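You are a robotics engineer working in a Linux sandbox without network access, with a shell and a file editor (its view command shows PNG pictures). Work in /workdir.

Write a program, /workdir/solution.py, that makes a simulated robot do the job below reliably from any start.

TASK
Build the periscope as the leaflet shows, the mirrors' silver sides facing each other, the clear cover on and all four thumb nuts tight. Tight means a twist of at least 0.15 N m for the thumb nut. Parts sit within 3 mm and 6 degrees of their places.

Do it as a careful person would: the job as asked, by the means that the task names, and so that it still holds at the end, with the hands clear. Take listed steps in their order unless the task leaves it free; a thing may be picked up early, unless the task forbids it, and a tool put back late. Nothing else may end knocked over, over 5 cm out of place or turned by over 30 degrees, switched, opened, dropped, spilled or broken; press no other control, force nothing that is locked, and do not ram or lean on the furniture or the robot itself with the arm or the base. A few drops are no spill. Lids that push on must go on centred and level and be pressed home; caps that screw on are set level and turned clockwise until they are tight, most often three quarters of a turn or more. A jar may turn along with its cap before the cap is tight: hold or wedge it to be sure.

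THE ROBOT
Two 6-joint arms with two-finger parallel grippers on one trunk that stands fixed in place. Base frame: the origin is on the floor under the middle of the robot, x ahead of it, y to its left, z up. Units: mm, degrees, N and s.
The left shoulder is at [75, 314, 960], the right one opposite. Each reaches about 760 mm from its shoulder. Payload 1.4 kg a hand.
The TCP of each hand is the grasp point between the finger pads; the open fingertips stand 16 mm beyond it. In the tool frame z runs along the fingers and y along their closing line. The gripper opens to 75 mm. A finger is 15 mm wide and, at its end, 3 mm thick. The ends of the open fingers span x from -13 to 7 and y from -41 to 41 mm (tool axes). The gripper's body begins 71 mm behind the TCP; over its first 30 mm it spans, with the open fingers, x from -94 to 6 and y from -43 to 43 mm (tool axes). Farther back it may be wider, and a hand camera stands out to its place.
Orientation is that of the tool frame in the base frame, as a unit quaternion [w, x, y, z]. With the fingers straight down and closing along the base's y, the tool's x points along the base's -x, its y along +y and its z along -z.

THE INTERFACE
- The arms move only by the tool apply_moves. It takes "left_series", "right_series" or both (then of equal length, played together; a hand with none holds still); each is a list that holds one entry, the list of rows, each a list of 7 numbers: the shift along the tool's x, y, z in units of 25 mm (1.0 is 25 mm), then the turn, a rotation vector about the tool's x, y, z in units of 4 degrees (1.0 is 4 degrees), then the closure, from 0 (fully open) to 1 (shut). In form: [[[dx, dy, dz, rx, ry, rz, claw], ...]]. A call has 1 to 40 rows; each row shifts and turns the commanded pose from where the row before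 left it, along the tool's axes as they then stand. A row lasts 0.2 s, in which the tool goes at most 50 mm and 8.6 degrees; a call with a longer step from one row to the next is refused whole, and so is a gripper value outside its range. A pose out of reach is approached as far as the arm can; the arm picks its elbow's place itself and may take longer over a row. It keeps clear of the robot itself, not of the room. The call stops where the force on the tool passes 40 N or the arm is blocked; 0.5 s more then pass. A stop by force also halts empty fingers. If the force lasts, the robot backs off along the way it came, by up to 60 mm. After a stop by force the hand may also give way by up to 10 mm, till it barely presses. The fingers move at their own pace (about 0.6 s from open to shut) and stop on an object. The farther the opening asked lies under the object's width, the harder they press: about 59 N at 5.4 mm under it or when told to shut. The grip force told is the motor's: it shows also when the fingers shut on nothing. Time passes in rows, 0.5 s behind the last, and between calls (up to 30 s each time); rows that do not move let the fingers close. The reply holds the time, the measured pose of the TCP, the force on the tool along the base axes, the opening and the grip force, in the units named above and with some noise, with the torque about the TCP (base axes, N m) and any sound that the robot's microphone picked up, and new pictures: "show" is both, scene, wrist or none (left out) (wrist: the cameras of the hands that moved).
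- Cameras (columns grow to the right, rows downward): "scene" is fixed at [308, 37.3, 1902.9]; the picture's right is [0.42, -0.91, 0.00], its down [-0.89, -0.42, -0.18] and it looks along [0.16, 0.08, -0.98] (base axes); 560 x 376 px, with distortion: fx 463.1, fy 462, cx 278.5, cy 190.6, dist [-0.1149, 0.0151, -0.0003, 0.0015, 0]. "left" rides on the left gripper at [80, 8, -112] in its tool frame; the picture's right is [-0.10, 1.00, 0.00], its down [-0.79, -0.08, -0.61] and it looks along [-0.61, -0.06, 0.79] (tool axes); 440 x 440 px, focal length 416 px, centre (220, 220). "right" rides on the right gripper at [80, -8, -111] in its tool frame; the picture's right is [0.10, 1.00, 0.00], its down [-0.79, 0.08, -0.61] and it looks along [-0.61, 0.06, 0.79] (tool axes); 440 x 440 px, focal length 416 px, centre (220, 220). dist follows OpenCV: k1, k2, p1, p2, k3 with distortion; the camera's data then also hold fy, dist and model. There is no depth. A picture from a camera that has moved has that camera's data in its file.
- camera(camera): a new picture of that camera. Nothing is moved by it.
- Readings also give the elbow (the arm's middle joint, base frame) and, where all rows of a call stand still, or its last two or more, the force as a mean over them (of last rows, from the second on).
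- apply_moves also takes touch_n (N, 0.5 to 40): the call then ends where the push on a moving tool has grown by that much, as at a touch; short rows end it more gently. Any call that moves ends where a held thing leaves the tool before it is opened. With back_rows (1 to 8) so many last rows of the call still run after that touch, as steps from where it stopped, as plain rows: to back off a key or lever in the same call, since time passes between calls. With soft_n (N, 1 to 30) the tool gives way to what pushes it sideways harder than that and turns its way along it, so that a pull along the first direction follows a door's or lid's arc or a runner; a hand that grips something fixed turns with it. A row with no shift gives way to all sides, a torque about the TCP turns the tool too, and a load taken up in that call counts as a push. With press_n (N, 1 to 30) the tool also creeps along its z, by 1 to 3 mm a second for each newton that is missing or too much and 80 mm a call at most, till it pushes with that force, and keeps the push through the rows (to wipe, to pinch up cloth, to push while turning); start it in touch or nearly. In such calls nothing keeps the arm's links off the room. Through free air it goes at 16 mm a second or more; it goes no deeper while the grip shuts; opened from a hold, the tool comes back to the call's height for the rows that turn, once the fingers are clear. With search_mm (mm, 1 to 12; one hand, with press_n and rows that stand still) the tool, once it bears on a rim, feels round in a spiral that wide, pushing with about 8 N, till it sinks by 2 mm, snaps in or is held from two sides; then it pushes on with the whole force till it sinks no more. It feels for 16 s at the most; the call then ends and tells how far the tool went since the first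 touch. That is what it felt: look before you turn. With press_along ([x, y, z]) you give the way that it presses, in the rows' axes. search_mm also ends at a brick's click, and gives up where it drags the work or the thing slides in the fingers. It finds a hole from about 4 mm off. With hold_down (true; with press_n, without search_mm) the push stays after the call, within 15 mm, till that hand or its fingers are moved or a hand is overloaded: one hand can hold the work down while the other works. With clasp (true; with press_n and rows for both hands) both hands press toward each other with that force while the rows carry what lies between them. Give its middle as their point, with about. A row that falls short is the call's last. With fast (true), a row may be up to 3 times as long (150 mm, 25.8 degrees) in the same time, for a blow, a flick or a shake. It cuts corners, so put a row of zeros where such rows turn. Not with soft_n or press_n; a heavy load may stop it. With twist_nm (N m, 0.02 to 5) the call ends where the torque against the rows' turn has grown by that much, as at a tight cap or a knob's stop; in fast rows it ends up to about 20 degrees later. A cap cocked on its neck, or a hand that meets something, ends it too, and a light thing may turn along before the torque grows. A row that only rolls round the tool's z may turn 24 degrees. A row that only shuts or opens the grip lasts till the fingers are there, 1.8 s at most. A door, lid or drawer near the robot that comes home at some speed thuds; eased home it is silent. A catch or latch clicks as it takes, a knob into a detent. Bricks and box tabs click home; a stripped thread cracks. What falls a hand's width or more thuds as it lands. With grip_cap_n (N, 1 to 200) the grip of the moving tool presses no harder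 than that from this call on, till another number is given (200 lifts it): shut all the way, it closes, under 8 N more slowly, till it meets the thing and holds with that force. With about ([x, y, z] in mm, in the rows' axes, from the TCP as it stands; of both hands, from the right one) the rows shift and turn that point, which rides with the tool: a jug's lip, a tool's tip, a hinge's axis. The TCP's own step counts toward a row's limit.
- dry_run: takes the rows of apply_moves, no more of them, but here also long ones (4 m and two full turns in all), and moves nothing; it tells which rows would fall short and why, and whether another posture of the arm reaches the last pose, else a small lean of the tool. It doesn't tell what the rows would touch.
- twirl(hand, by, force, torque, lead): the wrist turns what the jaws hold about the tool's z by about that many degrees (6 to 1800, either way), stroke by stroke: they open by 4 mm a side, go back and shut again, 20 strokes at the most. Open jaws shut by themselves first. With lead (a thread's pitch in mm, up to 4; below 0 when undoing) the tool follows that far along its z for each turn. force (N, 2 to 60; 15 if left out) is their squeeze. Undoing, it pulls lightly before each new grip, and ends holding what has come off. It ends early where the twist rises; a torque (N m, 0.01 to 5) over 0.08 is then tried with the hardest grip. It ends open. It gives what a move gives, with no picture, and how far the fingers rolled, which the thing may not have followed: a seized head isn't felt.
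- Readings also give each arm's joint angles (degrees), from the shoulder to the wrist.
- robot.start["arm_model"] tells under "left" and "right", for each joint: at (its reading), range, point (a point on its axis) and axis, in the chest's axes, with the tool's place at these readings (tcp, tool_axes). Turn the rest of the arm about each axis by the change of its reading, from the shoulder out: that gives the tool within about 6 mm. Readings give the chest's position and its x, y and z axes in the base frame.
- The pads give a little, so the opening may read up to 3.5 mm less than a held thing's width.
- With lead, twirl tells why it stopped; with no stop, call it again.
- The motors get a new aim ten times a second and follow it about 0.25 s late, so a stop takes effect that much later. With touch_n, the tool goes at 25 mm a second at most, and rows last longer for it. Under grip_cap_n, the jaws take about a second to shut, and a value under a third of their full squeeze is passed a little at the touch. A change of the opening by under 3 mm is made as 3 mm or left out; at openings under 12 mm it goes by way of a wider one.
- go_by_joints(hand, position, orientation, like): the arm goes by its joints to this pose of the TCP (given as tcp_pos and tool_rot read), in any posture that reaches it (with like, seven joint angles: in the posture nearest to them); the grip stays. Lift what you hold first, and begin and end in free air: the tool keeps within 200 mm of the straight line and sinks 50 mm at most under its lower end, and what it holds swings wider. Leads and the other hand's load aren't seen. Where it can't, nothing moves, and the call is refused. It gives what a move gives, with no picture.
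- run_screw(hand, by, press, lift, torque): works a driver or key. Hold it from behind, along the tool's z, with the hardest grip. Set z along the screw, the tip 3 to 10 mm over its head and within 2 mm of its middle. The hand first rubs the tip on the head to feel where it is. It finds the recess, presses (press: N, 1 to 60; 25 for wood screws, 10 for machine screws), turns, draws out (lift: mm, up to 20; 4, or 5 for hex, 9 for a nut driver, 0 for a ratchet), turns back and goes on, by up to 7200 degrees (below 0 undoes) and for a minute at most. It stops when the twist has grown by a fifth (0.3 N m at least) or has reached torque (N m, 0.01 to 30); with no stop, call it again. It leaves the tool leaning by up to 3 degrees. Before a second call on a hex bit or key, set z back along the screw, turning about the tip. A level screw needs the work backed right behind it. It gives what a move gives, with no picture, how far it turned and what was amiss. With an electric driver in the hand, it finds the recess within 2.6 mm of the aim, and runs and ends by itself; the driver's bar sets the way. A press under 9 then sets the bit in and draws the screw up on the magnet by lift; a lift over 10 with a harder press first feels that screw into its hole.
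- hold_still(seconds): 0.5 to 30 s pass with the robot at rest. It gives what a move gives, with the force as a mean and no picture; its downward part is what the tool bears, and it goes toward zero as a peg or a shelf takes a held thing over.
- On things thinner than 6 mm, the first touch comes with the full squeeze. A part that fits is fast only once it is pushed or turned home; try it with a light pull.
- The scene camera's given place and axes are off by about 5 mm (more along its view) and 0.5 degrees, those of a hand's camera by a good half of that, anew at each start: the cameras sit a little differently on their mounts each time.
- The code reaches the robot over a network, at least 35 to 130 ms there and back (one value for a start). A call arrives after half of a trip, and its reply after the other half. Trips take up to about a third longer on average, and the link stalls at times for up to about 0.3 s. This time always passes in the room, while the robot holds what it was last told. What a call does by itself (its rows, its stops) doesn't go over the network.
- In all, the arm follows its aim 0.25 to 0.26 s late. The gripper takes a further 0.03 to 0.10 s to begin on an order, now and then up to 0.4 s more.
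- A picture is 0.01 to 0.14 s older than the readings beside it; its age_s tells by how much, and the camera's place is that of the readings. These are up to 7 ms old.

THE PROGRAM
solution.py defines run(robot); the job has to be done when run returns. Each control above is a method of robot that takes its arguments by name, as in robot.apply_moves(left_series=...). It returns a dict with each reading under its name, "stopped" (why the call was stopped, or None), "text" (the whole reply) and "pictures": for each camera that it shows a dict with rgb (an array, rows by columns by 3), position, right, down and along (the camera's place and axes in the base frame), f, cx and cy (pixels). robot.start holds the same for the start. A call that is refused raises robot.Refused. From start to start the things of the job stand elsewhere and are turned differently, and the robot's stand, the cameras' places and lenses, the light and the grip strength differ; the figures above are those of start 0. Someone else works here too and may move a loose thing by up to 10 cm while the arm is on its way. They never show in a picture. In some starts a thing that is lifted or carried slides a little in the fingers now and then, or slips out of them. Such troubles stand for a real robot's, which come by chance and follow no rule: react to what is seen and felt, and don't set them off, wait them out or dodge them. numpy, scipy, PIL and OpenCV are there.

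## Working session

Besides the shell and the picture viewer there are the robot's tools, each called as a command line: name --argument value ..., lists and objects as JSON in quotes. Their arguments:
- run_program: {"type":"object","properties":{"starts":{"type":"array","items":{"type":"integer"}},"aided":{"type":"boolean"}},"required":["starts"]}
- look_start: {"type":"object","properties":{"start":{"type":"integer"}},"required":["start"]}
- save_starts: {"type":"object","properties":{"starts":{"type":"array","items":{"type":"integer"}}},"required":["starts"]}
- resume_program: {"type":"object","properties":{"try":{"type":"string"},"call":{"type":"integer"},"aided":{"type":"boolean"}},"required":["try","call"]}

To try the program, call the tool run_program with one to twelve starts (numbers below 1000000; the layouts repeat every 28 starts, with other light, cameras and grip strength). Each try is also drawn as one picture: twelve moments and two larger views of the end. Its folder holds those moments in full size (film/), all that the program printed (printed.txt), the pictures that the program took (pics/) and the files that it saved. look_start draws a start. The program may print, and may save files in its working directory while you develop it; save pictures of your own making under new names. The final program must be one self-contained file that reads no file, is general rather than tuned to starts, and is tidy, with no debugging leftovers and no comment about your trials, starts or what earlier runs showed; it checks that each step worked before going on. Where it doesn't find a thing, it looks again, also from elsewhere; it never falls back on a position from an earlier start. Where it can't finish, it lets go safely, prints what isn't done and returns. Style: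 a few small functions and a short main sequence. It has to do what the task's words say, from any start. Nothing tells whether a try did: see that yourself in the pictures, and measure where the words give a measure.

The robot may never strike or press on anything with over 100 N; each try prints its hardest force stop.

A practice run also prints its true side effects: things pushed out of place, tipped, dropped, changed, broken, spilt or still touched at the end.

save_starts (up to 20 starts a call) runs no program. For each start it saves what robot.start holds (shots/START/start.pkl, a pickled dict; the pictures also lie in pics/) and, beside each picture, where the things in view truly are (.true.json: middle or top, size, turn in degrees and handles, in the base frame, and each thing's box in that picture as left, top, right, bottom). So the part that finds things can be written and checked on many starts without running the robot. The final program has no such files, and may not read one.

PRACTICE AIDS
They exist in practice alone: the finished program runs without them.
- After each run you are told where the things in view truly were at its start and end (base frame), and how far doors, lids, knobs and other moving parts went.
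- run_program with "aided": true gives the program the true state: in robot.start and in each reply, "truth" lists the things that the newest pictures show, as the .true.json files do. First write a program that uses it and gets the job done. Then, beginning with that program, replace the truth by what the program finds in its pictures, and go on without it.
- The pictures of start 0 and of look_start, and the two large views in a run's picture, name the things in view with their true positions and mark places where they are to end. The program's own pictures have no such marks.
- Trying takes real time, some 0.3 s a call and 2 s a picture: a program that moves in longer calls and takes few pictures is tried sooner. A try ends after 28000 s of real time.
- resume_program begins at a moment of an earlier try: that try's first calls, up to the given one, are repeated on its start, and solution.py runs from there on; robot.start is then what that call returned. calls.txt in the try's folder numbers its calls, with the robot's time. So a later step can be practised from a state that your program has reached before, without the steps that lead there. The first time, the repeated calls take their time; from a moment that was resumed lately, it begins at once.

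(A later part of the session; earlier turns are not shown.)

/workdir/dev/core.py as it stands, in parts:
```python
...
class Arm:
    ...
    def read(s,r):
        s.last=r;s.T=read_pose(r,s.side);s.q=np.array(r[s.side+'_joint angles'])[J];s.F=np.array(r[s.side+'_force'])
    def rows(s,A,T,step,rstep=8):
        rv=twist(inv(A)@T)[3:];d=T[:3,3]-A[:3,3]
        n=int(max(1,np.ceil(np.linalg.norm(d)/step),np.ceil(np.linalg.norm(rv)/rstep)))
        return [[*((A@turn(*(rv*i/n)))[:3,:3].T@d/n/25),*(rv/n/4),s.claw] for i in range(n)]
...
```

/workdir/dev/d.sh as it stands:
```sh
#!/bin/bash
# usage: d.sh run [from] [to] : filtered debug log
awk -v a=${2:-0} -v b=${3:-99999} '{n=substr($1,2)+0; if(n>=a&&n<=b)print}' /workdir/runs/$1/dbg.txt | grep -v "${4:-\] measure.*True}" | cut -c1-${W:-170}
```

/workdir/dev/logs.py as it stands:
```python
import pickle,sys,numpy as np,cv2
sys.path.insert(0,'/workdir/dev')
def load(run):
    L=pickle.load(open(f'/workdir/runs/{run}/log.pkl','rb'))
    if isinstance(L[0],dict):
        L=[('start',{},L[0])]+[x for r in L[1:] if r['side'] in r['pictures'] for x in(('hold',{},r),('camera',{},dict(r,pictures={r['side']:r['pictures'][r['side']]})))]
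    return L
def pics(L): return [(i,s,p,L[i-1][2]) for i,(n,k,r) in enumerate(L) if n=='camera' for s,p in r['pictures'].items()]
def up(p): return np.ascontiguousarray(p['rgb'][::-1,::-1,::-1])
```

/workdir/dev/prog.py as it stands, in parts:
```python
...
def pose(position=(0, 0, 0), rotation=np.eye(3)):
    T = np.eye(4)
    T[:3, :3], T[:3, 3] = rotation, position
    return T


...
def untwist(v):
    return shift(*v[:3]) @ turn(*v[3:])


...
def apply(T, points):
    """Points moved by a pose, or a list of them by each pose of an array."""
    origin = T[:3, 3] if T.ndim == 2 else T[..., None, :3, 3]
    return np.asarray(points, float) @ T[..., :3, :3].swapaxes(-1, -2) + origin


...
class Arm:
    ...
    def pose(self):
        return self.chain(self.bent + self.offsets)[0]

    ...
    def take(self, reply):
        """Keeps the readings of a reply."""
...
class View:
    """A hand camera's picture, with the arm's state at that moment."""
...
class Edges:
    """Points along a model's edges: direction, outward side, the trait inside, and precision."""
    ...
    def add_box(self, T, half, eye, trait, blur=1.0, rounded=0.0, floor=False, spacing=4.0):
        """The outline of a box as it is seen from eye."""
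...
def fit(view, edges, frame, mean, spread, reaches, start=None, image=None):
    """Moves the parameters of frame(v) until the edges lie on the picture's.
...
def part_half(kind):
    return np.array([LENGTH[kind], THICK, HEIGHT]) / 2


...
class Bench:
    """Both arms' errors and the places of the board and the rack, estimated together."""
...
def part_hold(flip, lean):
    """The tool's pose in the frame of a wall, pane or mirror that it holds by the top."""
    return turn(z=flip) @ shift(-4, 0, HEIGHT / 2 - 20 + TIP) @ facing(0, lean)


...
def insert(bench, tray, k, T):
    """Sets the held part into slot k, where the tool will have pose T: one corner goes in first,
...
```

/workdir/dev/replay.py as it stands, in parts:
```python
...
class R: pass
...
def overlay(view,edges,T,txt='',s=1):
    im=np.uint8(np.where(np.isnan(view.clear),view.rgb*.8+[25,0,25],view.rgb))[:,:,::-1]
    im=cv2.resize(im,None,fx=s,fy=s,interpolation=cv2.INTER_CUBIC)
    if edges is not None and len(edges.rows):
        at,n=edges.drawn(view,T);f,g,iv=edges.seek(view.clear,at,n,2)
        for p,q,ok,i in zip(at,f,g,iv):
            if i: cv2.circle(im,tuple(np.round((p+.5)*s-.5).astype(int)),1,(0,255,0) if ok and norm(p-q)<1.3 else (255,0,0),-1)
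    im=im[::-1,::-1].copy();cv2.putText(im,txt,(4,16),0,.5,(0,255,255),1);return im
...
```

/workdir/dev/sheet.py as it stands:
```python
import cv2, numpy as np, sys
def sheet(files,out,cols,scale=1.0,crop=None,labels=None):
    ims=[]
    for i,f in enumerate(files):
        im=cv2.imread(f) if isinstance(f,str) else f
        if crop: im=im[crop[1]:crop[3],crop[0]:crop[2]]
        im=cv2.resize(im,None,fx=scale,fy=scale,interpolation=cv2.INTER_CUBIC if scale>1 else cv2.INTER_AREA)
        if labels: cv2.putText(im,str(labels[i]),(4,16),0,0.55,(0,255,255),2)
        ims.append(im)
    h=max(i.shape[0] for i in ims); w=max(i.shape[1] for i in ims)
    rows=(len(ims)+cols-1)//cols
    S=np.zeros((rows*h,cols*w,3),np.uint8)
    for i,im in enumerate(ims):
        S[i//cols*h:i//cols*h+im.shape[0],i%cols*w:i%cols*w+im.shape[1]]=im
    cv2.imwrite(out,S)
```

```bash
cd /workdir && dev/d.sh 014_start7 50 | head -50;  sed -n '/^15[3-8] /p' runs/014_start0/calls2.txt | cut -c1-150; python - <<'E'
import sys,glob; sys.path.insert(0,'dev')
from sheet import sheet
r='runs/014_start0/'
f=[r+x for x in ('o0504_loc.jpg','o0528_board.jpg','o0536_board.jpg','o0548_board.jpg','o0231_loc.jpg','o0166_loc.jpg')]
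sheet(f,'v/a.png',3,1)
E
```

```text
[53] DONE finding the things
[53] TIME 39.5 74.0 real 107 cpu 10
[53] route board 8 [499.83  13.57 -83.33] [ 429.83   33.57 -125.33]
[70] grasp l [-1.21  0.47 -1.7   0.07  0.05  0.05] 16.3
[95] grasp l [-0.02  0.03 -0.64 -0.14  0.01 -0.03] 7.1
[105] in hand end wall [-3.34 -0.11 -2.89 -0.11  2.37  0.05]
[109]   corner 0 [ 5.15 -0.21  9.27  0.04 -4.96 -0.27] [ 0.1 -0.2 10.1]
[110]   corner 7 [ 5.94  3.    9.22 -0.76 -5.2  -0.09] [ 0.7 -3.  10. ]
[111]   corner -7 [ 5.24 -1.93  9.43  1.14 -4.99 -0.2 ] [1.  1.5 7.9]
[112]   corner 14 [ 6.58  4.27  9.09 -1.75 -5.14 -0.15] [-0.3 -1.6  9.1]
[113]   corner -14 [ 6.08 -5.29  9.29  1.96 -5.6  -0.3 ] [0.4 4.2 6.8]
[115] insert False board 0
[124] in hand end wall [-3.68 -0.17 -2.2  -0.09  2.74  0.06]
[128]   corner 0 [ 5.64 -0.06  9.49 -0.1  -4.88  0.02] [-0.6  0.7  7.9]
[129]   corner 7 [ 6.16  1.76  8.95 -1.15 -5.08  0.17] [-1.  -0.7  9.9]
[130]   corner -7 [ 5.61 -3.33  9.12  0.54 -5.31 -0.09] [-2.2  5.3  7.5]
[131]   corner 14 [ 6.59  2.88  8.99 -2.72 -5.07  0.08] [-0.8 -4.1 10.6]
[132]   corner -14 [ 6.5  -5.33  9.34  1.54 -5.36 -0.25] [-1.5  4.   4.5]
[134] insert False board 0
[143] in hand end wall [-3.65 -0.18 -2.05 -0.06  2.68  0.06]
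[152]   corner 0 [ 4.79  0.18  8.68  0.03 -4.84 -0.03] [ 1.2 -0.5 11.3]
[153]   corner 7 [ 5.69  3.01  8.62 -1.09 -4.81  0.02] [-0.6 -1.8 10.7]
[154]   corner -7 [ 5.03 -2.16  8.76  0.82 -4.98 -0.23] [-2.7  4.6  7.2]
[155]   corner 14 [ 6.25  4.01  8.55 -2.22 -5.05 -0.08] [-1.6 -2.5  9.4]
[156]   corner -14 [ 5.85 -3.68  8.82  1.99 -5.24 -0.2 ] [-1.1  3.5  6.8]
[158] insert False board 0
[167] in hand end wall [-3.57 -0.18 -2.15 -0.07  2.67  0.11]
[170]   corner 0 [ 5.87  0.85  9.08  0.38 -5.17 -0.24] [-2.7 -0.4  7.7]
[171]   corner 7 [ 7.48  1.57  8.63 -0.86 -5.41 -0.01] [ 2.3 -0.5 10.1]
[172]   corner -7 [ 7.23  0.27  8.83  1.59 -5.25 -0.16] [-1.6 -1.4  9.1]
[173]   corner 14 [ 7.74  2.6   8.95 -2.01 -5.58  0.15] [ 3.6 -1.2  9.2]
[174]   corner -14 [ 5.89 -0.42  8.97  2.57 -5.08 -0.32] [-4.5 -1.5  9.8]
[176] insert False rack 2
[185] in hand end wall [-3.54 -0.16 -2.49 -0.04  2.8   0.08]
[188]   corner 0 [ 5.24  0.88  8.76  0.26 -4.77 -0.21] [-2.3 -1.8 11.1]
[189]   corner 7 [ 5.68  1.52  8.92 -0.96 -5.02 -0.22] [ 1.4 -2.4 12.2]
[190]   corner -7 [ 5.05  0.29  8.84  1.42 -4.77 -0.45] [-0.5 -0.5 12.2]
[191]   corner 14 [ 5.79  2.12  9.21 -2.18 -4.94 -0.14] [ 2.5 -1.1 11. ]
[192]   corner -14 [ 4.19 -0.57  9.05  2.49 -4.69 -0.69] [-2.3 -0.8 10.8]
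[194] insert False rack 2
[203] in hand end wall [-3.71 -0.19 -1.94 -0.04  3.45  0.08]
[212]   corner 0 [ 6.51  0.98  8.78  0.1  -5.47 -0.32] [ 1.4 -0.8 10.8]
[213]   corner 7 [ 6.58  1.09  8.49 -1.14 -5.55 -0.09] [ 2.5 -1.9 10.9]
[216] insert False rack 2
[216] FAILED set_part (0,) the end wall does not go into its groove
[232] grasp l [-0.5  -0.1  -0.08 -0.01  0.34  0.04] 7.1
[242] in hand end wall [0.5  0.05 3.11 0.04 0.21 0.05]
[251]   corner 0 [ 6.34 -0.36  8.06  0.36 -5.14 -0.07] [0.3 0.  2.5]
[255] insert True board 0
[258] seating 0 [-0.11 -0.05  0.54 -0.46 -0.12  0.37] 0.9868421052631579
153 207.0 apply_moves l {} [379.6, 67.1, 815.5] F [0.8, -0.9, -0.2] M [0.04, 0.03, 0.01] op 7.2 58.8  
154 208.5 apply_moves l {} [381.0, 66.6, 810.4] F [-1.2, 0.3, 1.3] M [0.0, 0.01, 0.04] op 7.2 58.9  
155 211.9 apply_moves l {} [379.6, 66.7, 808.5] F [-0.8, 1.4, 16.0] M [-0.56, -0.35, -0.06] op 7.2 58.8  
156 212.9 apply_moves l {} [379.5, 65.9, 810.7] F [-2.9, 3.0, 0.9] M [-0.01, -0.01, 0.0] op 7.2 59.1  
157 214.5 apply_moves l {} [379.0, 65.8, 894.3] F [0.6, -0.1, -1.7] M [0.02, 0.0, 0.0] op 7.2 59.1  
158 215.3 apply_moves l {} [380.4, 66.2, 902.0] F [0.8, -1.3, -0.4] M [0.04, -0.03, -0.02] op 7.2 59.7  
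```

View /workdir/v/a.png

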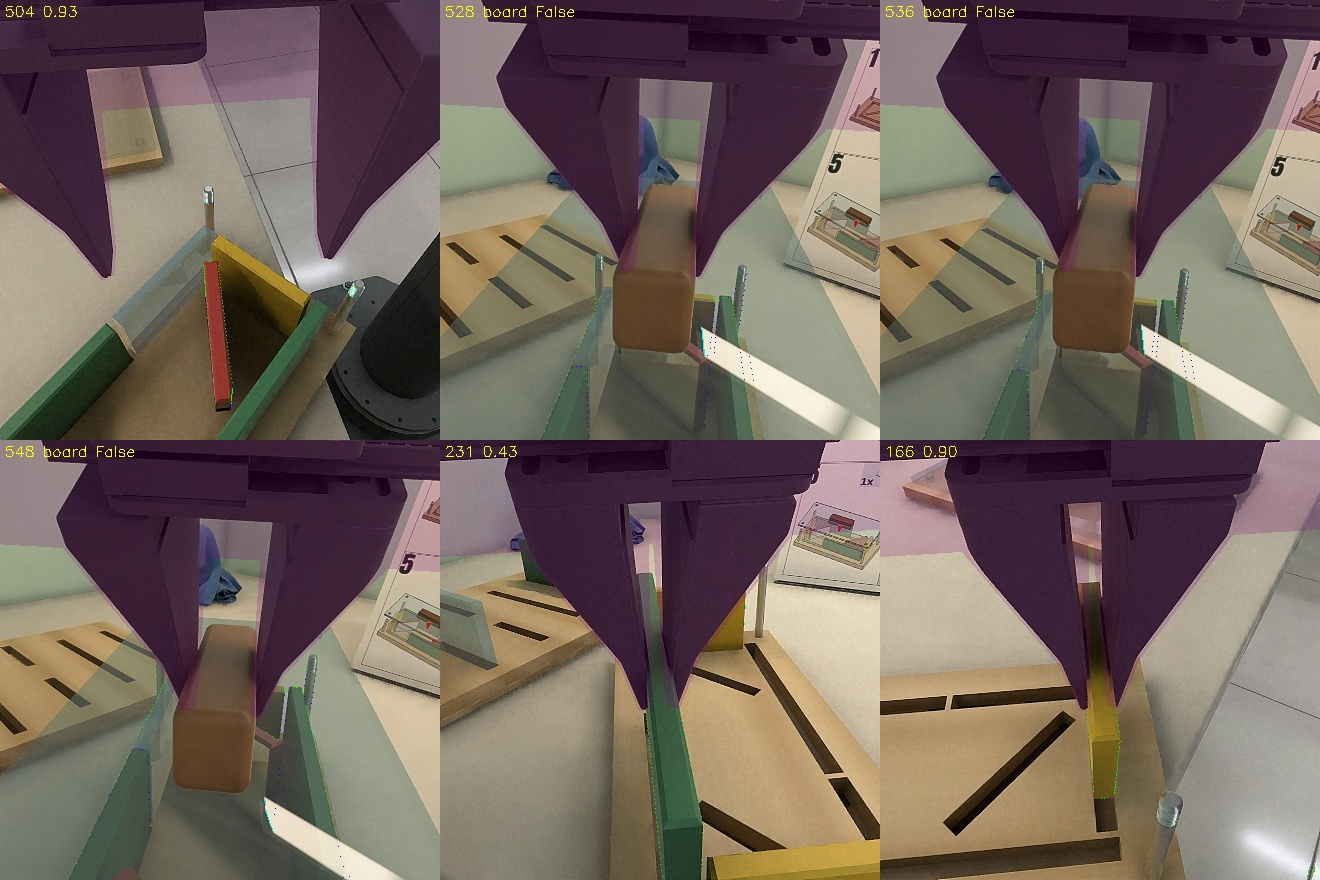

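```bash
cd /workdir && python - <<'E'
import pickle,cv2,numpy as np,sys
sys.path.insert(0,'dev')
from sheet import sheet
ims=[];lab=[]
for run,ks in (('014_start7',(99,102,105,124,242)),('014_start0',(105,145,166,231,374,452))):
    L=pickle.load(open(f'runs/{run}/log.pkl','rb'))
    for k in ks:
        ims.append(L[k][2]['pictures']['left']['rgb'][::-1,::-1,::-1][70:440,190:265].copy());lab.append(k)
sheet(ims,'v/a.png',11,2.0,labels=lab)
E
sed -n '/^9[4-9] /p;/^10[0-3] /p' runs/014_start7/calls2.txt | cut -c1-150
```

```text
94 127.2 apply_moves l {} [449.5, 338.9, 801.1] F [-4.1, 0.0, 0.0] M [0.02, 0.02, 0.0] op 29.6 0.0  
95 128.4 apply_moves l {'grip_cap_n': 200} [450.8, 338.9, 801.6] F [-3.1, -0.8, 0.4] M [-0.01, -0.03, -0.02] op 7.1 51.2  
96 129.9 apply_moves l {} [450.7, 338.6, 900.1] F [1.0, 0.0, -1.2] M [0.03, 0.02, -0.01] op 7.1 51.1  
97 135.3 apply_moves l {} [370.2, -57.9, 906.9] F [1.5, -2.1, 0.0] M [0.01, 0.05, 0.02] op 7.1 51.0  
100 137.6 apply_moves l {} [368.1, -61.8, 873.7] F [-0.8, -0.5, 1.3] M [0.05, 0.03, -0.03] op 7.1 51.1  
103 139.9 apply_moves l {} [368.1, -62.9, 826.0] F [-0.1, 1.5, 0.4] M [0.03, 0.03, 0.02] op 7.1 51.0  
```

View /workdir/v/a.png

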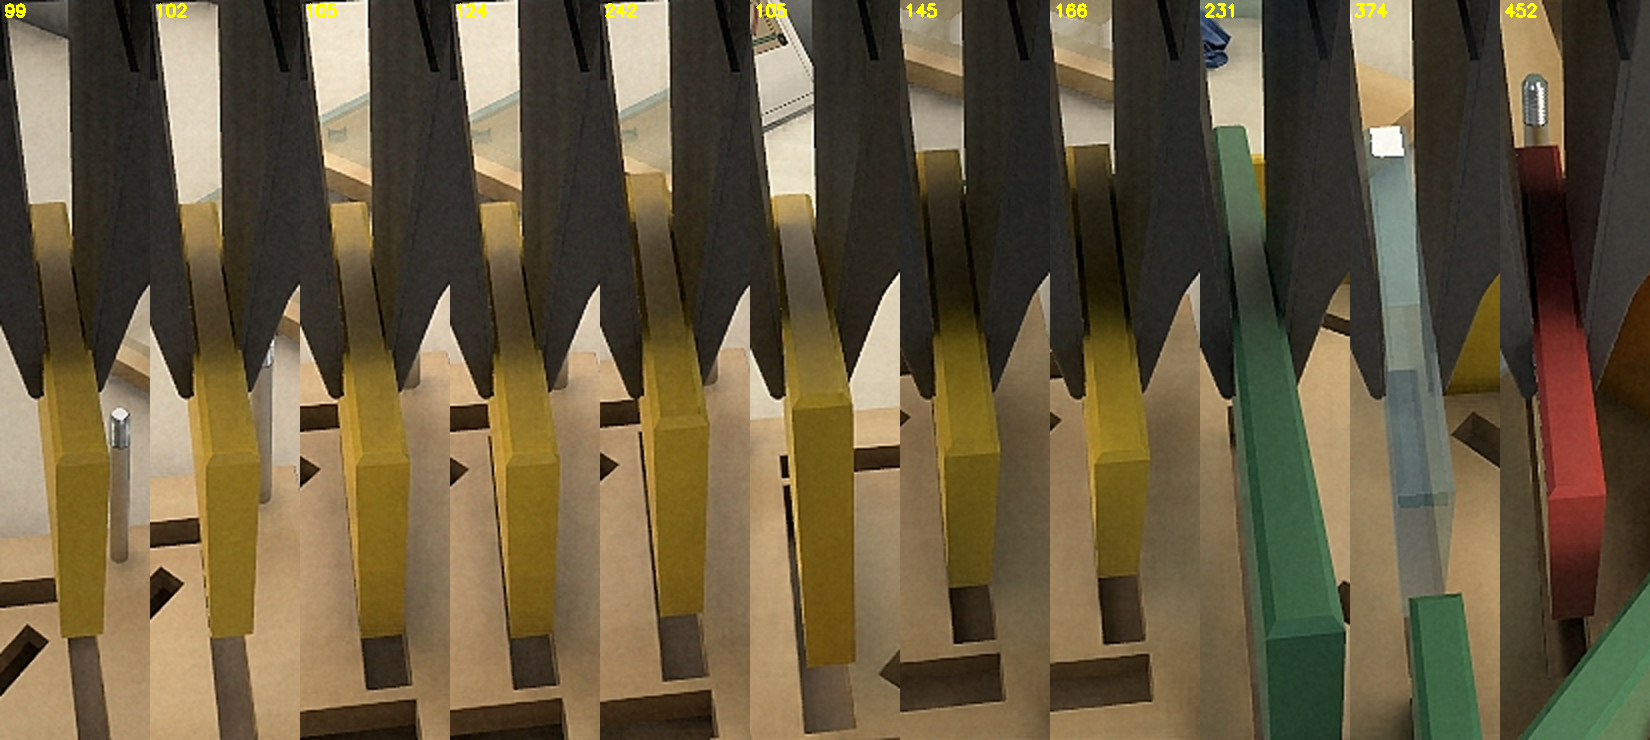

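```bash
cd /workdir && cat > dev/h1.py <<'E'
from replay import *
import re
from sheet import sheet
P.TALK=0
def part_hold_fit(view,kind,hold):
    T=inv(view.arm.mount)@inv(hold);eye=inv(T)[:3,3]
    edges=Edges();edges.add_box(np.eye(4),part_half(kind),eye,kind,rounded=1.5,floor=True,spacing=1)
    pts=apply(inv(hold),edges.rows[:,:3]);cross=abs(edges.rows[:,4])>.9
    edges.rows[~cross,10]=3
    edges.rows=edges.rows[cross|(pts[:,0]>12)]
    sp=np.diag(np.square([4,.3,4,.3,3,.3]))
    v,after,a,n=fit(view,edges,lambda v:inv(view.arm.mount)@untwist(v)@inv(hold),np.zeros(6),sp,(30,20,12,6,3,2),image=view.rgb)
    return v,a/n,edges,inv(view.arm.mount)@untwist(v)@inv(hold),np.sqrt(np.diag(after))
ims=[]
for run in sys.argv[1:]:
    L=load(run);r=R();r.start=L[0][2];b=Bench(r);arm=b.left
    D=pickle.load(open(sorted(__import__('glob').glob(f'/workdir/runs/{run}/state*'))[0],'rb'));b.state[:]=D['state'];arm.balance=D['arms'][0]['balance']
    for m in re.finditer(r'\[(\d+)\] in hand (end wall|long wall|pane|mirror) (.*)',open(f'/workdir/runs/{run}/dbg.txt').read()):
        k,kind=int(m[1]),m[2];o=[]
        for j in (k-6,k-3,k):
            arm.take(L[j-1][2]);v=View(arm,L[j][2]['pictures']['left'])
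            if j==k-6:
                arm.take(L[k-1][2]);pitch=-np.degrees(np.arcsin(arm.pose[2,0]));lean=min((0,10,20),key=lambda l:min(abs(pitch-l-5)-.1*(kind!='pane'),abs(pitch-l+5)+5*(kind!='pane')) if kind=='pane' else abs(pitch-l+5))
            x=part_hold_fit(v,kind,part_hold(0,lean));o.append(f'{x[0][[0,2,4]]} {x[1]:.2f}')
        print(k,kind,'pitch %.0f'%pitch,lean,*o,x[4][[0,2,4]])
        v.clear=v.rgb;ims.append(overlay(v,x[2],x[3],s=2)[100:,370:540])
sheet(ims[:7]+ims[-9:-7]+ims[-7:-6],'/workdir/v/a.png',10,1)
E
cd dev && python h1.py 014_start0 014_start7
```

```text
105 end wall pitch 25 20 [ 1.51 -3.75 -0.66] 0.96 [ 1.3  -3.7  -0.47] 0.94 [ 1.43 -3.53 -0.86] 0.92 [0.77 0.5  1.61]
145 end wall pitch 5 10 [-5.89  0.26 -3.58] 0.64 [-5.6   0.25 -4.01] 0.71 [-5.55  0.24 -4.06] 0.74 [1.65 0.37 2.22]
166 end wall pitch 5 10 [-7.97  1.13 -3.84] 0.54 [-7.82  1.1  -4.13] 0.53 [-7.77  1.12 -4.16] 0.57 [1.84 0.41 2.44]
231 long wall pitch 25 20 [-2.03 -1.52 -3.19] 0.97 [-1.58  0.04 -1.09] 1.00 [-1.59 -0.01 -1.05] 1.00 [0.93 1.56 0.72]
314 long wall pitch 25 20 [-0.44  0.48 -0.83] 1.00 [-0.56  0.61 -0.84] 0.93 [-0.51  0.64 -0.9 ] 0.99 [0.94 1.6  0.72]
374 pane pitch 5 0 [-0.15 -0.24 -1.84] 1.00 [-0.15 -0.61 -1.61] 0.96 [-0.23 -0.66 -1.37] 0.88 [1.02 1.13 1.56]
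413 pane pitch -5 0 [ 0.6  -0.95 -0.86] 1.00 [-1.2   8.5  -2.12] 0.83 [ 0.74 -0.63 -1.24] 1.00 [0.89 0.32 1.15]
452 mirror pitch 6 10 [-3.56 -0.82 -2.53] 0.50 [-3.68 -0.82 -2.38] 0.52 [ 3.92 -9.28  0.02] 0.27 [1.43 0.73 2.63]
494 mirror pitch 5 10 [-5.61 -0.04 -3.36] 0.65 [-5.66  0.1  -3.5 ] 0.56 [  5.53 -12.37   0.28] 0.21 [1.61 0.64 2.71]
105 end wall pitch 15 20 [-4.03  3.83 -1.39] 0.69 [-4.    3.5  -1.29] 0.63 [-4.15  3.42 -0.91] 0.67 [1.21 0.65 2.48]
124 end wall pitch 15 20 [-4.07  3.62 -1.25] 0.68 [-3.83  2.97 -1.35] 0.64 [-1.24 -5.25 -1.99] 0.71 [1.22 0.86 2.59]
143 end wall pitch 15 20 [-4.06  3.61 -1.33] 0.63 [-4.1   3.36 -1.15] 0.63 [-4.06  3.48 -1.25] 0.70 [1.17 0.61 2.38]
167 end wall pitch 15 20 [-4.21  3.65 -1.24] 0.69 [-4.09  3.55 -1.29] 0.69 [-4.12  3.58 -1.28] 0.61 [1.2  0.6  2.42]
185 end wall pitch 15 20 [-4.13  3.62 -1.39] 0.71 [-4.23  3.59 -1.17] 0.70 [-4.27  3.59 -1.15] 0.64 [1.14 0.63 2.35]
203 end wall pitch 15 20 [-4.73  3.77 -1.16] 0.62 [-4.71  3.91 -1.27] 0.70 [-4.89  3.69 -0.86] 0.64 [1.15 0.65 2.4 ]
242 end wall pitch 15 20 [-5.39 -2.55 -2.29] 0.65 [-5.49 -2.41 -2.38] 0.66 [-5.45 -2.5  -2.36] 0.70 [1.17 0.63 2.38]
```

View /workdir/v/a.png

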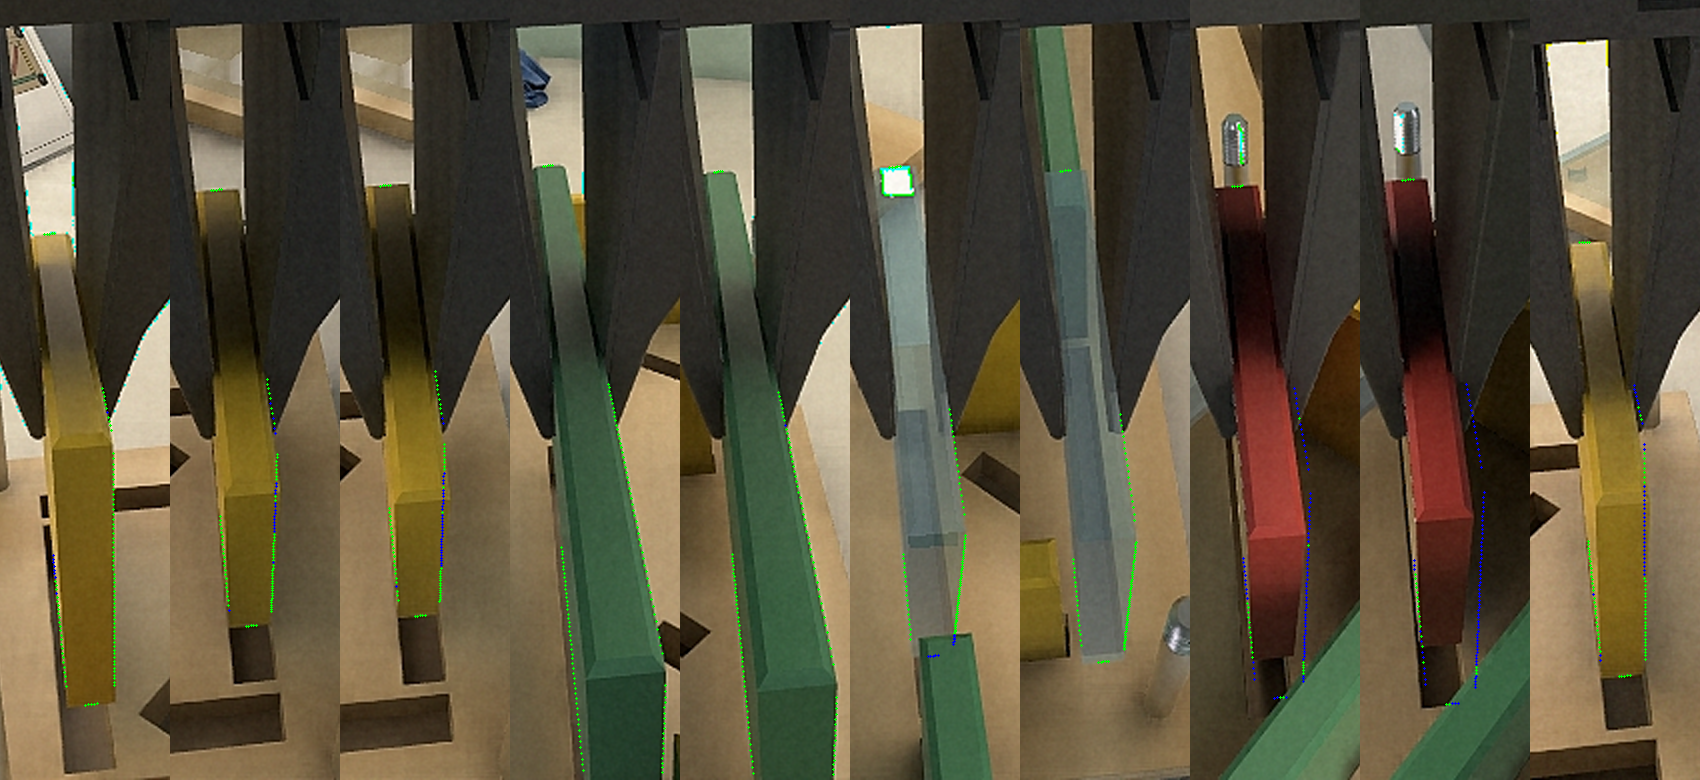

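```bash
cd /workdir; ls; ls src dev runs | head -120; wc -l src/*.py; cat src/a_base.py
```

```text
dev
pics
runs
shots
solution.py
src
start0
v
dev:
__pycache__
build.py
c0.py
c1.py
c2.py
c3.py
c4.py
c5.py
c6.py
c7.py
c8.py
core.py
d.sh
d007.pkl
d_true.pkl
e1.py
e2.py
e3.py
e4.py
e5.py
f1.py
f2.py
g1.py
h1.py
hook.py
k1.py
lay.py
logs.py
m1.py
m2.py
m3.py
m4.py
m4b.py
m5.py
m6.py
m7.py
n1.py
n2.py
n3.py
n4.py
prog.py
r1.py
replay.py
sheet.py
t1.py
t2.py
t3.py
t4.py
vis.py

runs:
002_start1
004_start0
005_start12
005_start23
005_start7
006_start12
007_start0
007_start1
007_start10
007_start16
007_start18
007_start19
007_start21
007_start25
007_start26
007_start4
007_start8
007_start9
008_start7
009_start7
010_start7
011_start7
012_start7
013_start0
013_start26
013_start7
014_start0
014_start7
014_start9

src:
a_base.py
b_see.py
c_things.py
d_move.py
e_parts.py
f_nuts.py
g_main.py
  319 src/a_base.py
  461 src/b_see.py
  145 src/c_things.py
  233 src/d_move.py
  213 src/e_parts.py
  300 src/f_nuts.py
   42 src/g_main.py
 1713 total
"""Builds the periscope: walls, panes, mirrors, cover, thumb nuts.

Lengths are in mm and angles in degrees; poses are 4 x 4 matrices.  The hand cameras do all the
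seeing.  Every picture of the board or the rack also refines the arms' joint offsets.
"""
from itertools import product

import cv2
import numpy as np
from numpy.linalg import inv, norm
from scipy.ndimage import binary_dilation
from scipy.spatial.transform import Rotation

TABLE, TRAY_TOP = 740.0, 757.0
THICK, HEIGHT, SUNK = 8.0, 58.0, 10.0
LENGTH = {"end wall": 63.0, "long wall": 137.0, "pane": 75.0, "mirror": 70.0}
# In the leaflet's order.  A mirror's silver side is to face along its groove's y.
GROOVES = [(kind, s * x, s * y, angle + 90 - 90 * s) for kind, x, y, angle in (
    ("end wall", 104, 0, 90), ("long wall", -39.5, 39, 0), ("pane", 70.5, 39, 180),
    ("mirror", 66, 0, 45)) for s in (1, -1)]
SLOTS = [("long wall", 104, 0, 90), ("long wall", 52, 0, 90)] + [
    (kind, x, y, 90) for kind, x in (("end wall", 0), ("pane", -52), ("mirror", -104))
    for y in (52, -52)]
STUDS, STUD_TOP = list(product((119, -119), (49, -49))), 65.5
# Outline of a finger in the tool frame, with y counted from its pad.
FINGER_BACK = np.array([[5.8, 2.8, 14.5], [5.91, 7.48, -12.03], [6.14, 19.45, -41.11]])
FINGER_PAD = np.array([[4, .15, 15.42], [-5.25, .12, 15.38], [-17.92, .11, 1.12],
                       [-45.13, 1.92, -29.38]])
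TIP = 15.5
UP = np.array([0.0, 0.0, 1.0])


class Failed(Exception):
    """A step did not work."""


# ---------------------------------------------------------------- geometry

def pose(position=(0, 0, 0), rotation=np.eye(3)):
    T = np.eye(4)
    T[:3, :3], T[:3, 3] = rotation, position
    return T


def shift(x=0.0, y=0.0, z=0.0):
    return pose((x, y, z))


def turn(x=0.0, y=0.0, z=0.0):
    return pose(rotation=cv2.Rodrigues(np.radians([x, y, z]))[0])


def twist(T):
    return np.r_[T[:3, 3], Rotation.from_matrix(T[:3, :3]).as_rotvec(degrees=True)]


def untwist(v):
    return shift(*v[:3]) @ turn(*v[3:])


def gap(A, B):
    """Shift and turn from pose A to pose B, along the base axes."""
    return np.r_[B[:3, 3] - A[:3, 3], twist(B @ inv(A))[3:]]


def nudged(T, v):
    return pose(T[:3, 3] + v[:3], (turn(*v[3:]) @ T)[:3, :3])


def apply(T, points):
    """Points moved by a pose, or a list of them by each pose of an array."""
    origin = T[:3, 3] if T.ndim == 2 else T[..., None, :3, 3]
    return np.asarray(points, float) @ T[..., :3, :3].swapaxes(-1, -2) + origin


def level(place, z):
    """The pose at height z for a place (x, y, yaw), or for an array of places."""
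    x, y, yaw = np.moveaxis(np.asarray(place, float), -1, 0)
    c, s, o = np.cos(np.radians(yaw)), np.sin(np.radians(yaw)), 0 * x
    rows = [[c, -s, o, x], [s, c, o, y], [o, o, o + 1, o + z], [o, o, o, o + 1]]
    return np.moveaxis(np.array(rows), (0, 1), (-2, -1))


def unit(v):
    return v / (norm(v, axis=-1, keepdims=True) + 1e-12)


def wrap(angle, period=360):
    return (angle + period / 2) % period - period / 2


def bearing(v):
    return np.degrees(np.arctan2(v[1], v[0]))


def facing(azimuth, lean=0.0):
    """Fingers down, the camera looking toward azimuth; lean swings the fingertips that way."""
    return turn(z=azimuth) @ turn(y=180 - lean)


def raised(T, by):
    return shift(z=by) @ T


def corners(half):
    return np.array(list(product((1, -1), repeat=3))) * half


def clearance(points, blocks):
    """How far lists of points keep from blocks: (pose of the top, half sizes, rounding)."""
    least = np.full(points.shape[:-2], np.inf)
    for T, half, rounding in blocks:
        local = apply(inv(T), points)
        beyond = abs(local[..., :2]) - half[:2]
        aside = norm(np.maximum(beyond, 0), axis=-1) + np.minimum(beyond.max(-1), 0) - rounding
        least = np.minimum(least, np.maximum(aside, local[..., 2]).min(-1))
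    return least


def hand_outline(opening):
    """Points on the gripper's body, the camera and the fingers, in the tool frame."""
    points = list(product((6, -44, -94), (-43, 0, 43), (-71, -101)))
    points += [(x, y, z) for x, z in ((95, -100), (109, -118)) for y in (-29, -8, 13)]
    for z in TIP - np.array([0, 3, 7, 14, 21, 28, 36, 45]):
        far = np.interp(-z, -FINGER_PAD[1:, 2], FINGER_PAD[1:, 0])
        thick = np.interp(-z, -FINGER_BACK[:, 2], FINGER_BACK[:, 1])
        points += [(x, side * (opening / 2 + y), z)
                   for x, y, side in product((6, far / 2, far), (0, thick), (1, -1))]
    return np.array(points)


# ---------------------------------------------------------------- the arms

class Arm:
    """One arm.  Poses are true poses: the readings corrected by the joint offsets."""

    # From the shoulder out: each joint's place in the link before it, and its axis.
    LINKS = [((0, 0, 0), 2), ((20, 0, 0), 1), ((0, 0, 264), 1), ((-60, 0, 245), 1),
             ((0, 0, 74), 0), ((0, 0, 0), 2)]
    TOOL = np.array([44, 0, 166.3])
    SAG = np.array([0, .05, .3, .4, 1, 0])

    def __init__(self, robot, side, errors):
        self.robot, self.side, self.offsets, self.mount_error = robot, side, errors[:6], errors[6:]
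        self.root = np.r_[robot.start["arm_model"][side]["point"][0][:2],
                          robot.start["chest position"][2]]
        self.claw, self.balance = 0.0, np.ones(3, np.float32)
        self.take(robot.start)
        self.command = self.reading
        camera = robot.start["pictures"][side]
        axes = Rotation.from_matrix(np.c_[camera["right"], camera["down"], camera["along"]])
        self.given_mount = inv(self.reading) @ pose(camera["position"], axes.as_matrix())

    def chain(self, q):
        """The tool's pose and each joint's axis and place."""
        T, axes, points = pose(self.root), [], []
        for (place, k), angle in zip(self.LINKS, q):
            T = T @ pose(place, turn(*np.eye(3)[k] * angle)[:3, :3])
            axes.append(T[:3, k])
            points.append(T[:3, 3])
        return T @ pose(self.TOOL), np.array(axes), np.array(points)

    def solve(self, T):
        """The joint angles for a pose or an array of poses, and the span from shoulder to wrist."""
        axes = T[..., :3, :3]
        x, y, z = np.moveaxis(T[..., :3, 3] - axes @ self.TOOL - self.root, -1, 0)
        out = bearing([x, y])
        axes = np.moveaxis(level(np.stack([x, y, -out], -1), 0)[..., :3, :3] @ axes, (-2, -1), (0, 1))
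        pitch = wrap(bearing(axes[::-2, 2]) - 150) + 150
        ahead = np.hypot(x, y) - 20 - 74 * np.sin(np.radians(pitch))
        above = z - 74 * np.cos(np.radians(pitch))
        span, upper, fore = np.hypot(ahead, above), 264, np.hypot(60, 245)
        bend = np.arccos(np.clip((span ** 2 - upper ** 2 - fore ** 2) / (2 * upper * fore), -1, 1))
        shoulder = bearing([above, ahead]) - bearing([upper + fore * np.cos(bend),
                                                      fore * np.sin(bend)])
        elbow = np.degrees(bend) + bearing([245, 60])
        return np.stack([out, shoulder, elbow, pitch - shoulder - elbow,
                         -np.degrees(np.arcsin(axes[1, 2])), bearing(axes[1, 1::-1])], -1), span

    def sag(self, q):
        T, axes, at = self.chain(q)
        loads = [(apply(T, [-20, 0, -110]), 1), (at[3], .5), ((at[2] + at[3]) / 2, .8),
                 (at[2], .8), ((at[1] + at[2]) / 2, 1)]
        levers = [sum((p - at[j]) * kg for p, kg in loads[:n])
                  for j, n in enumerate((5, 5, 3, 1, 1, 1))]
        return self.SAG * (axes * np.cross(levers, -0.0098 * UP)).sum(1)

    def joints_for(self, T):
        """The joint readings at which the tool truly has pose T."""
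        q = self.solve(T)[0] - self.offsets
        return q - self.sag(q)

    def room(self, *poses):
        """The degrees that the tightest joint has to spare at these poses (or arrays of them)."""
        q, span = self.solve(np.array(poses))
        _, _, elbow, pitch, yaw, roll = np.moveaxis(q - self.offsets, -1, 0)
        return np.min([(515.5 - span) / 2, 150 - elbow, elbow - 17.5, 88 - abs(pitch),
                       70 - abs(yaw), 118 - abs(roll)], axis=(0, 1))

    @property
    def pose(self):
        return self.chain(self.bent + self.offsets)[0]

    @property
    def mount(self):
        return self.given_mount @ untwist(self.mount_error)

    def take(self, reply):
        """Keeps the readings of a reply."""
        self.reply = reply
        w, x, y, z = reply[self.side + "_tool_rot"]
        self.reading = pose(reply[self.side + "_tcp_pos"],
                            Rotation.from_quat([x, y, z, w]).as_matrix())
        self.q = self.solve(self.reading)[0]
        self.bent = self.q + self.sag(self.q)
        self.opening = reply[self.side + "_opening"]
        self.force = np.array(reply[self.side + "_force"])
        return reply

    def play(self, path, still=0, **options):
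        """Commands the tool through a list of poses in the readings' terms."""
        rows, last = [], self.command
        for T in list(path) + [path[-1]] * still:
            rows.append([*map(float, twist(inv(last) @ T) / np.repeat([25, 4], 3)), self.claw])
            last = T
        for first in range(0, len(rows), 40):
            series = {self.side + "_series": [rows[first:first + 40]]}
            reply = self.take(self.robot.apply_moves(**series, **options))
            self.command = last
            if reply["stopped"] or "out of reach" in reply["text"]:
                self.command = self.reading
                break
        return reply

    def line(self, start, end, step):
        way = gap(start, end)
        count = int(max(norm(way[:3]) / step, norm(way[3:]) / 7)) + 1
        return [nudged(start, way * (k + 1) / count) for k in range(count)]

    def reading_for(self, T):
        return self.chain(self.joints_for(T))[0]

    def move(self, *poses, step=25, **options):
        """Goes along straight lines."""
        path = [self.command]
        for T in poses:
            path += self.line(path[-1], self.reading_for(T), step)
        return self.play(path[1:], **options)

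    def travel(self, T):
        """Goes through free air, turning the way that the joints allow."""
        self.follow()
        start, end = self.solve(self.command)[0], self.joints_for(T)
        lowest = min(self.command[2, 3], self.chain(end)[0][2, 3])
        path = [self.command]
        for share in np.linspace(0, 1, int(abs(end - start).max() / 6) + 2)[1:]:
            point = self.chain(start + (end - start) * share)[0]
            point[2, 3] = max(point[2, 3], lowest)
            path += self.line(path[-1], point, 40)
        if self.play(path[1:])["stopped"]:
            raise Failed(f"the {self.side} arm was stopped on its way")
        slack = gap(self.reading, path[-1])
        if norm(slack[:3]) > 6 or norm(slack[3:]) > 2:
            self.command = self.reading
            self.move(T)
        self.follow()

    def follow(self):
        """The robot's own command is never told, but a free hand rests close to it."""
        self.command = nudged(self.command, gap(self.command, self.reading) / 2)

    def settle(self, T, within=0.3, tries=7, loaded=False):
        """Goes to T and works the joints' friction out, or the give of the arm under a load."""
        goal = self.reading_for(T)
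        self.move(T, step=8)
        for _ in range(tries):
            miss = gap(self.reading, goal)
            if norm(miss[:2]) < within and abs(miss[2]) < 3 * within and norm(miss[3:]) < within:
                break
            aim = nudged(self.command, miss * 0.8)
            if norm(gap(goal, aim)[:3]) > (40 if loaded else 7):
                return
            self.play(self.line(self.command, aim, 8))
        if not loaded:
            self.command = self.reading

    def relax(self):
        """Stops pushing on whatever the tool touches."""
        self.play(self.line(self.command, self.reading, 8))

    def grip(self, opening, force=200):
        self.claw = float(np.clip(1 - opening / 75, 0, 1))
        self.play([self.command], still=1, grip_cap_n=force)
        return self.opening

    def above(self, T, height):
        """T raised, and leaning outward as far as the arm needs to get there."""
        axis = unit(np.cross(T[:3, 3] - self.root, UP))
        poses = np.array([nudged(T, np.r_[UP * height, axis * lean]) for lean in range(0, 45, 3)])
        return poses[np.minimum(self.room(poses), 3).argmax()]

    def aimed(self, target, distance, orientation):
        """The pose from which the camera sees target between the fingertips."""
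        camera = orientation @ self.mount
        sight = unit(apply(orientation, [0, 0, TIP]) - camera[:3, 3])
        return shift(*(target - camera[:3, 3] - sight * distance)) @ orientation

    def look(self):
        self.take(self.robot.hold_still(seconds=0.5))
        return View(self, self.robot.camera(camera=self.side)["pictures"][self.side])

    def look_at(self, target, distance, aside=0, lowest=TABLE + 100):
        """A view of a point, as nearly from above as the arm can get it."""
        out = bearing(target - self.root)
        poses = np.array([self.aimed(target, distance, facing(out + aside * share, lean))
                          for share in (1, 0.5) for lean in range(0, 41, 5)])
        poses[:, 2, 3] = np.maximum(poses[:, 2, 3], lowest)
        self.travel(self.above(poses[np.minimum(self.room(poses), 3).argmax()], 0))
        return self.look()
```

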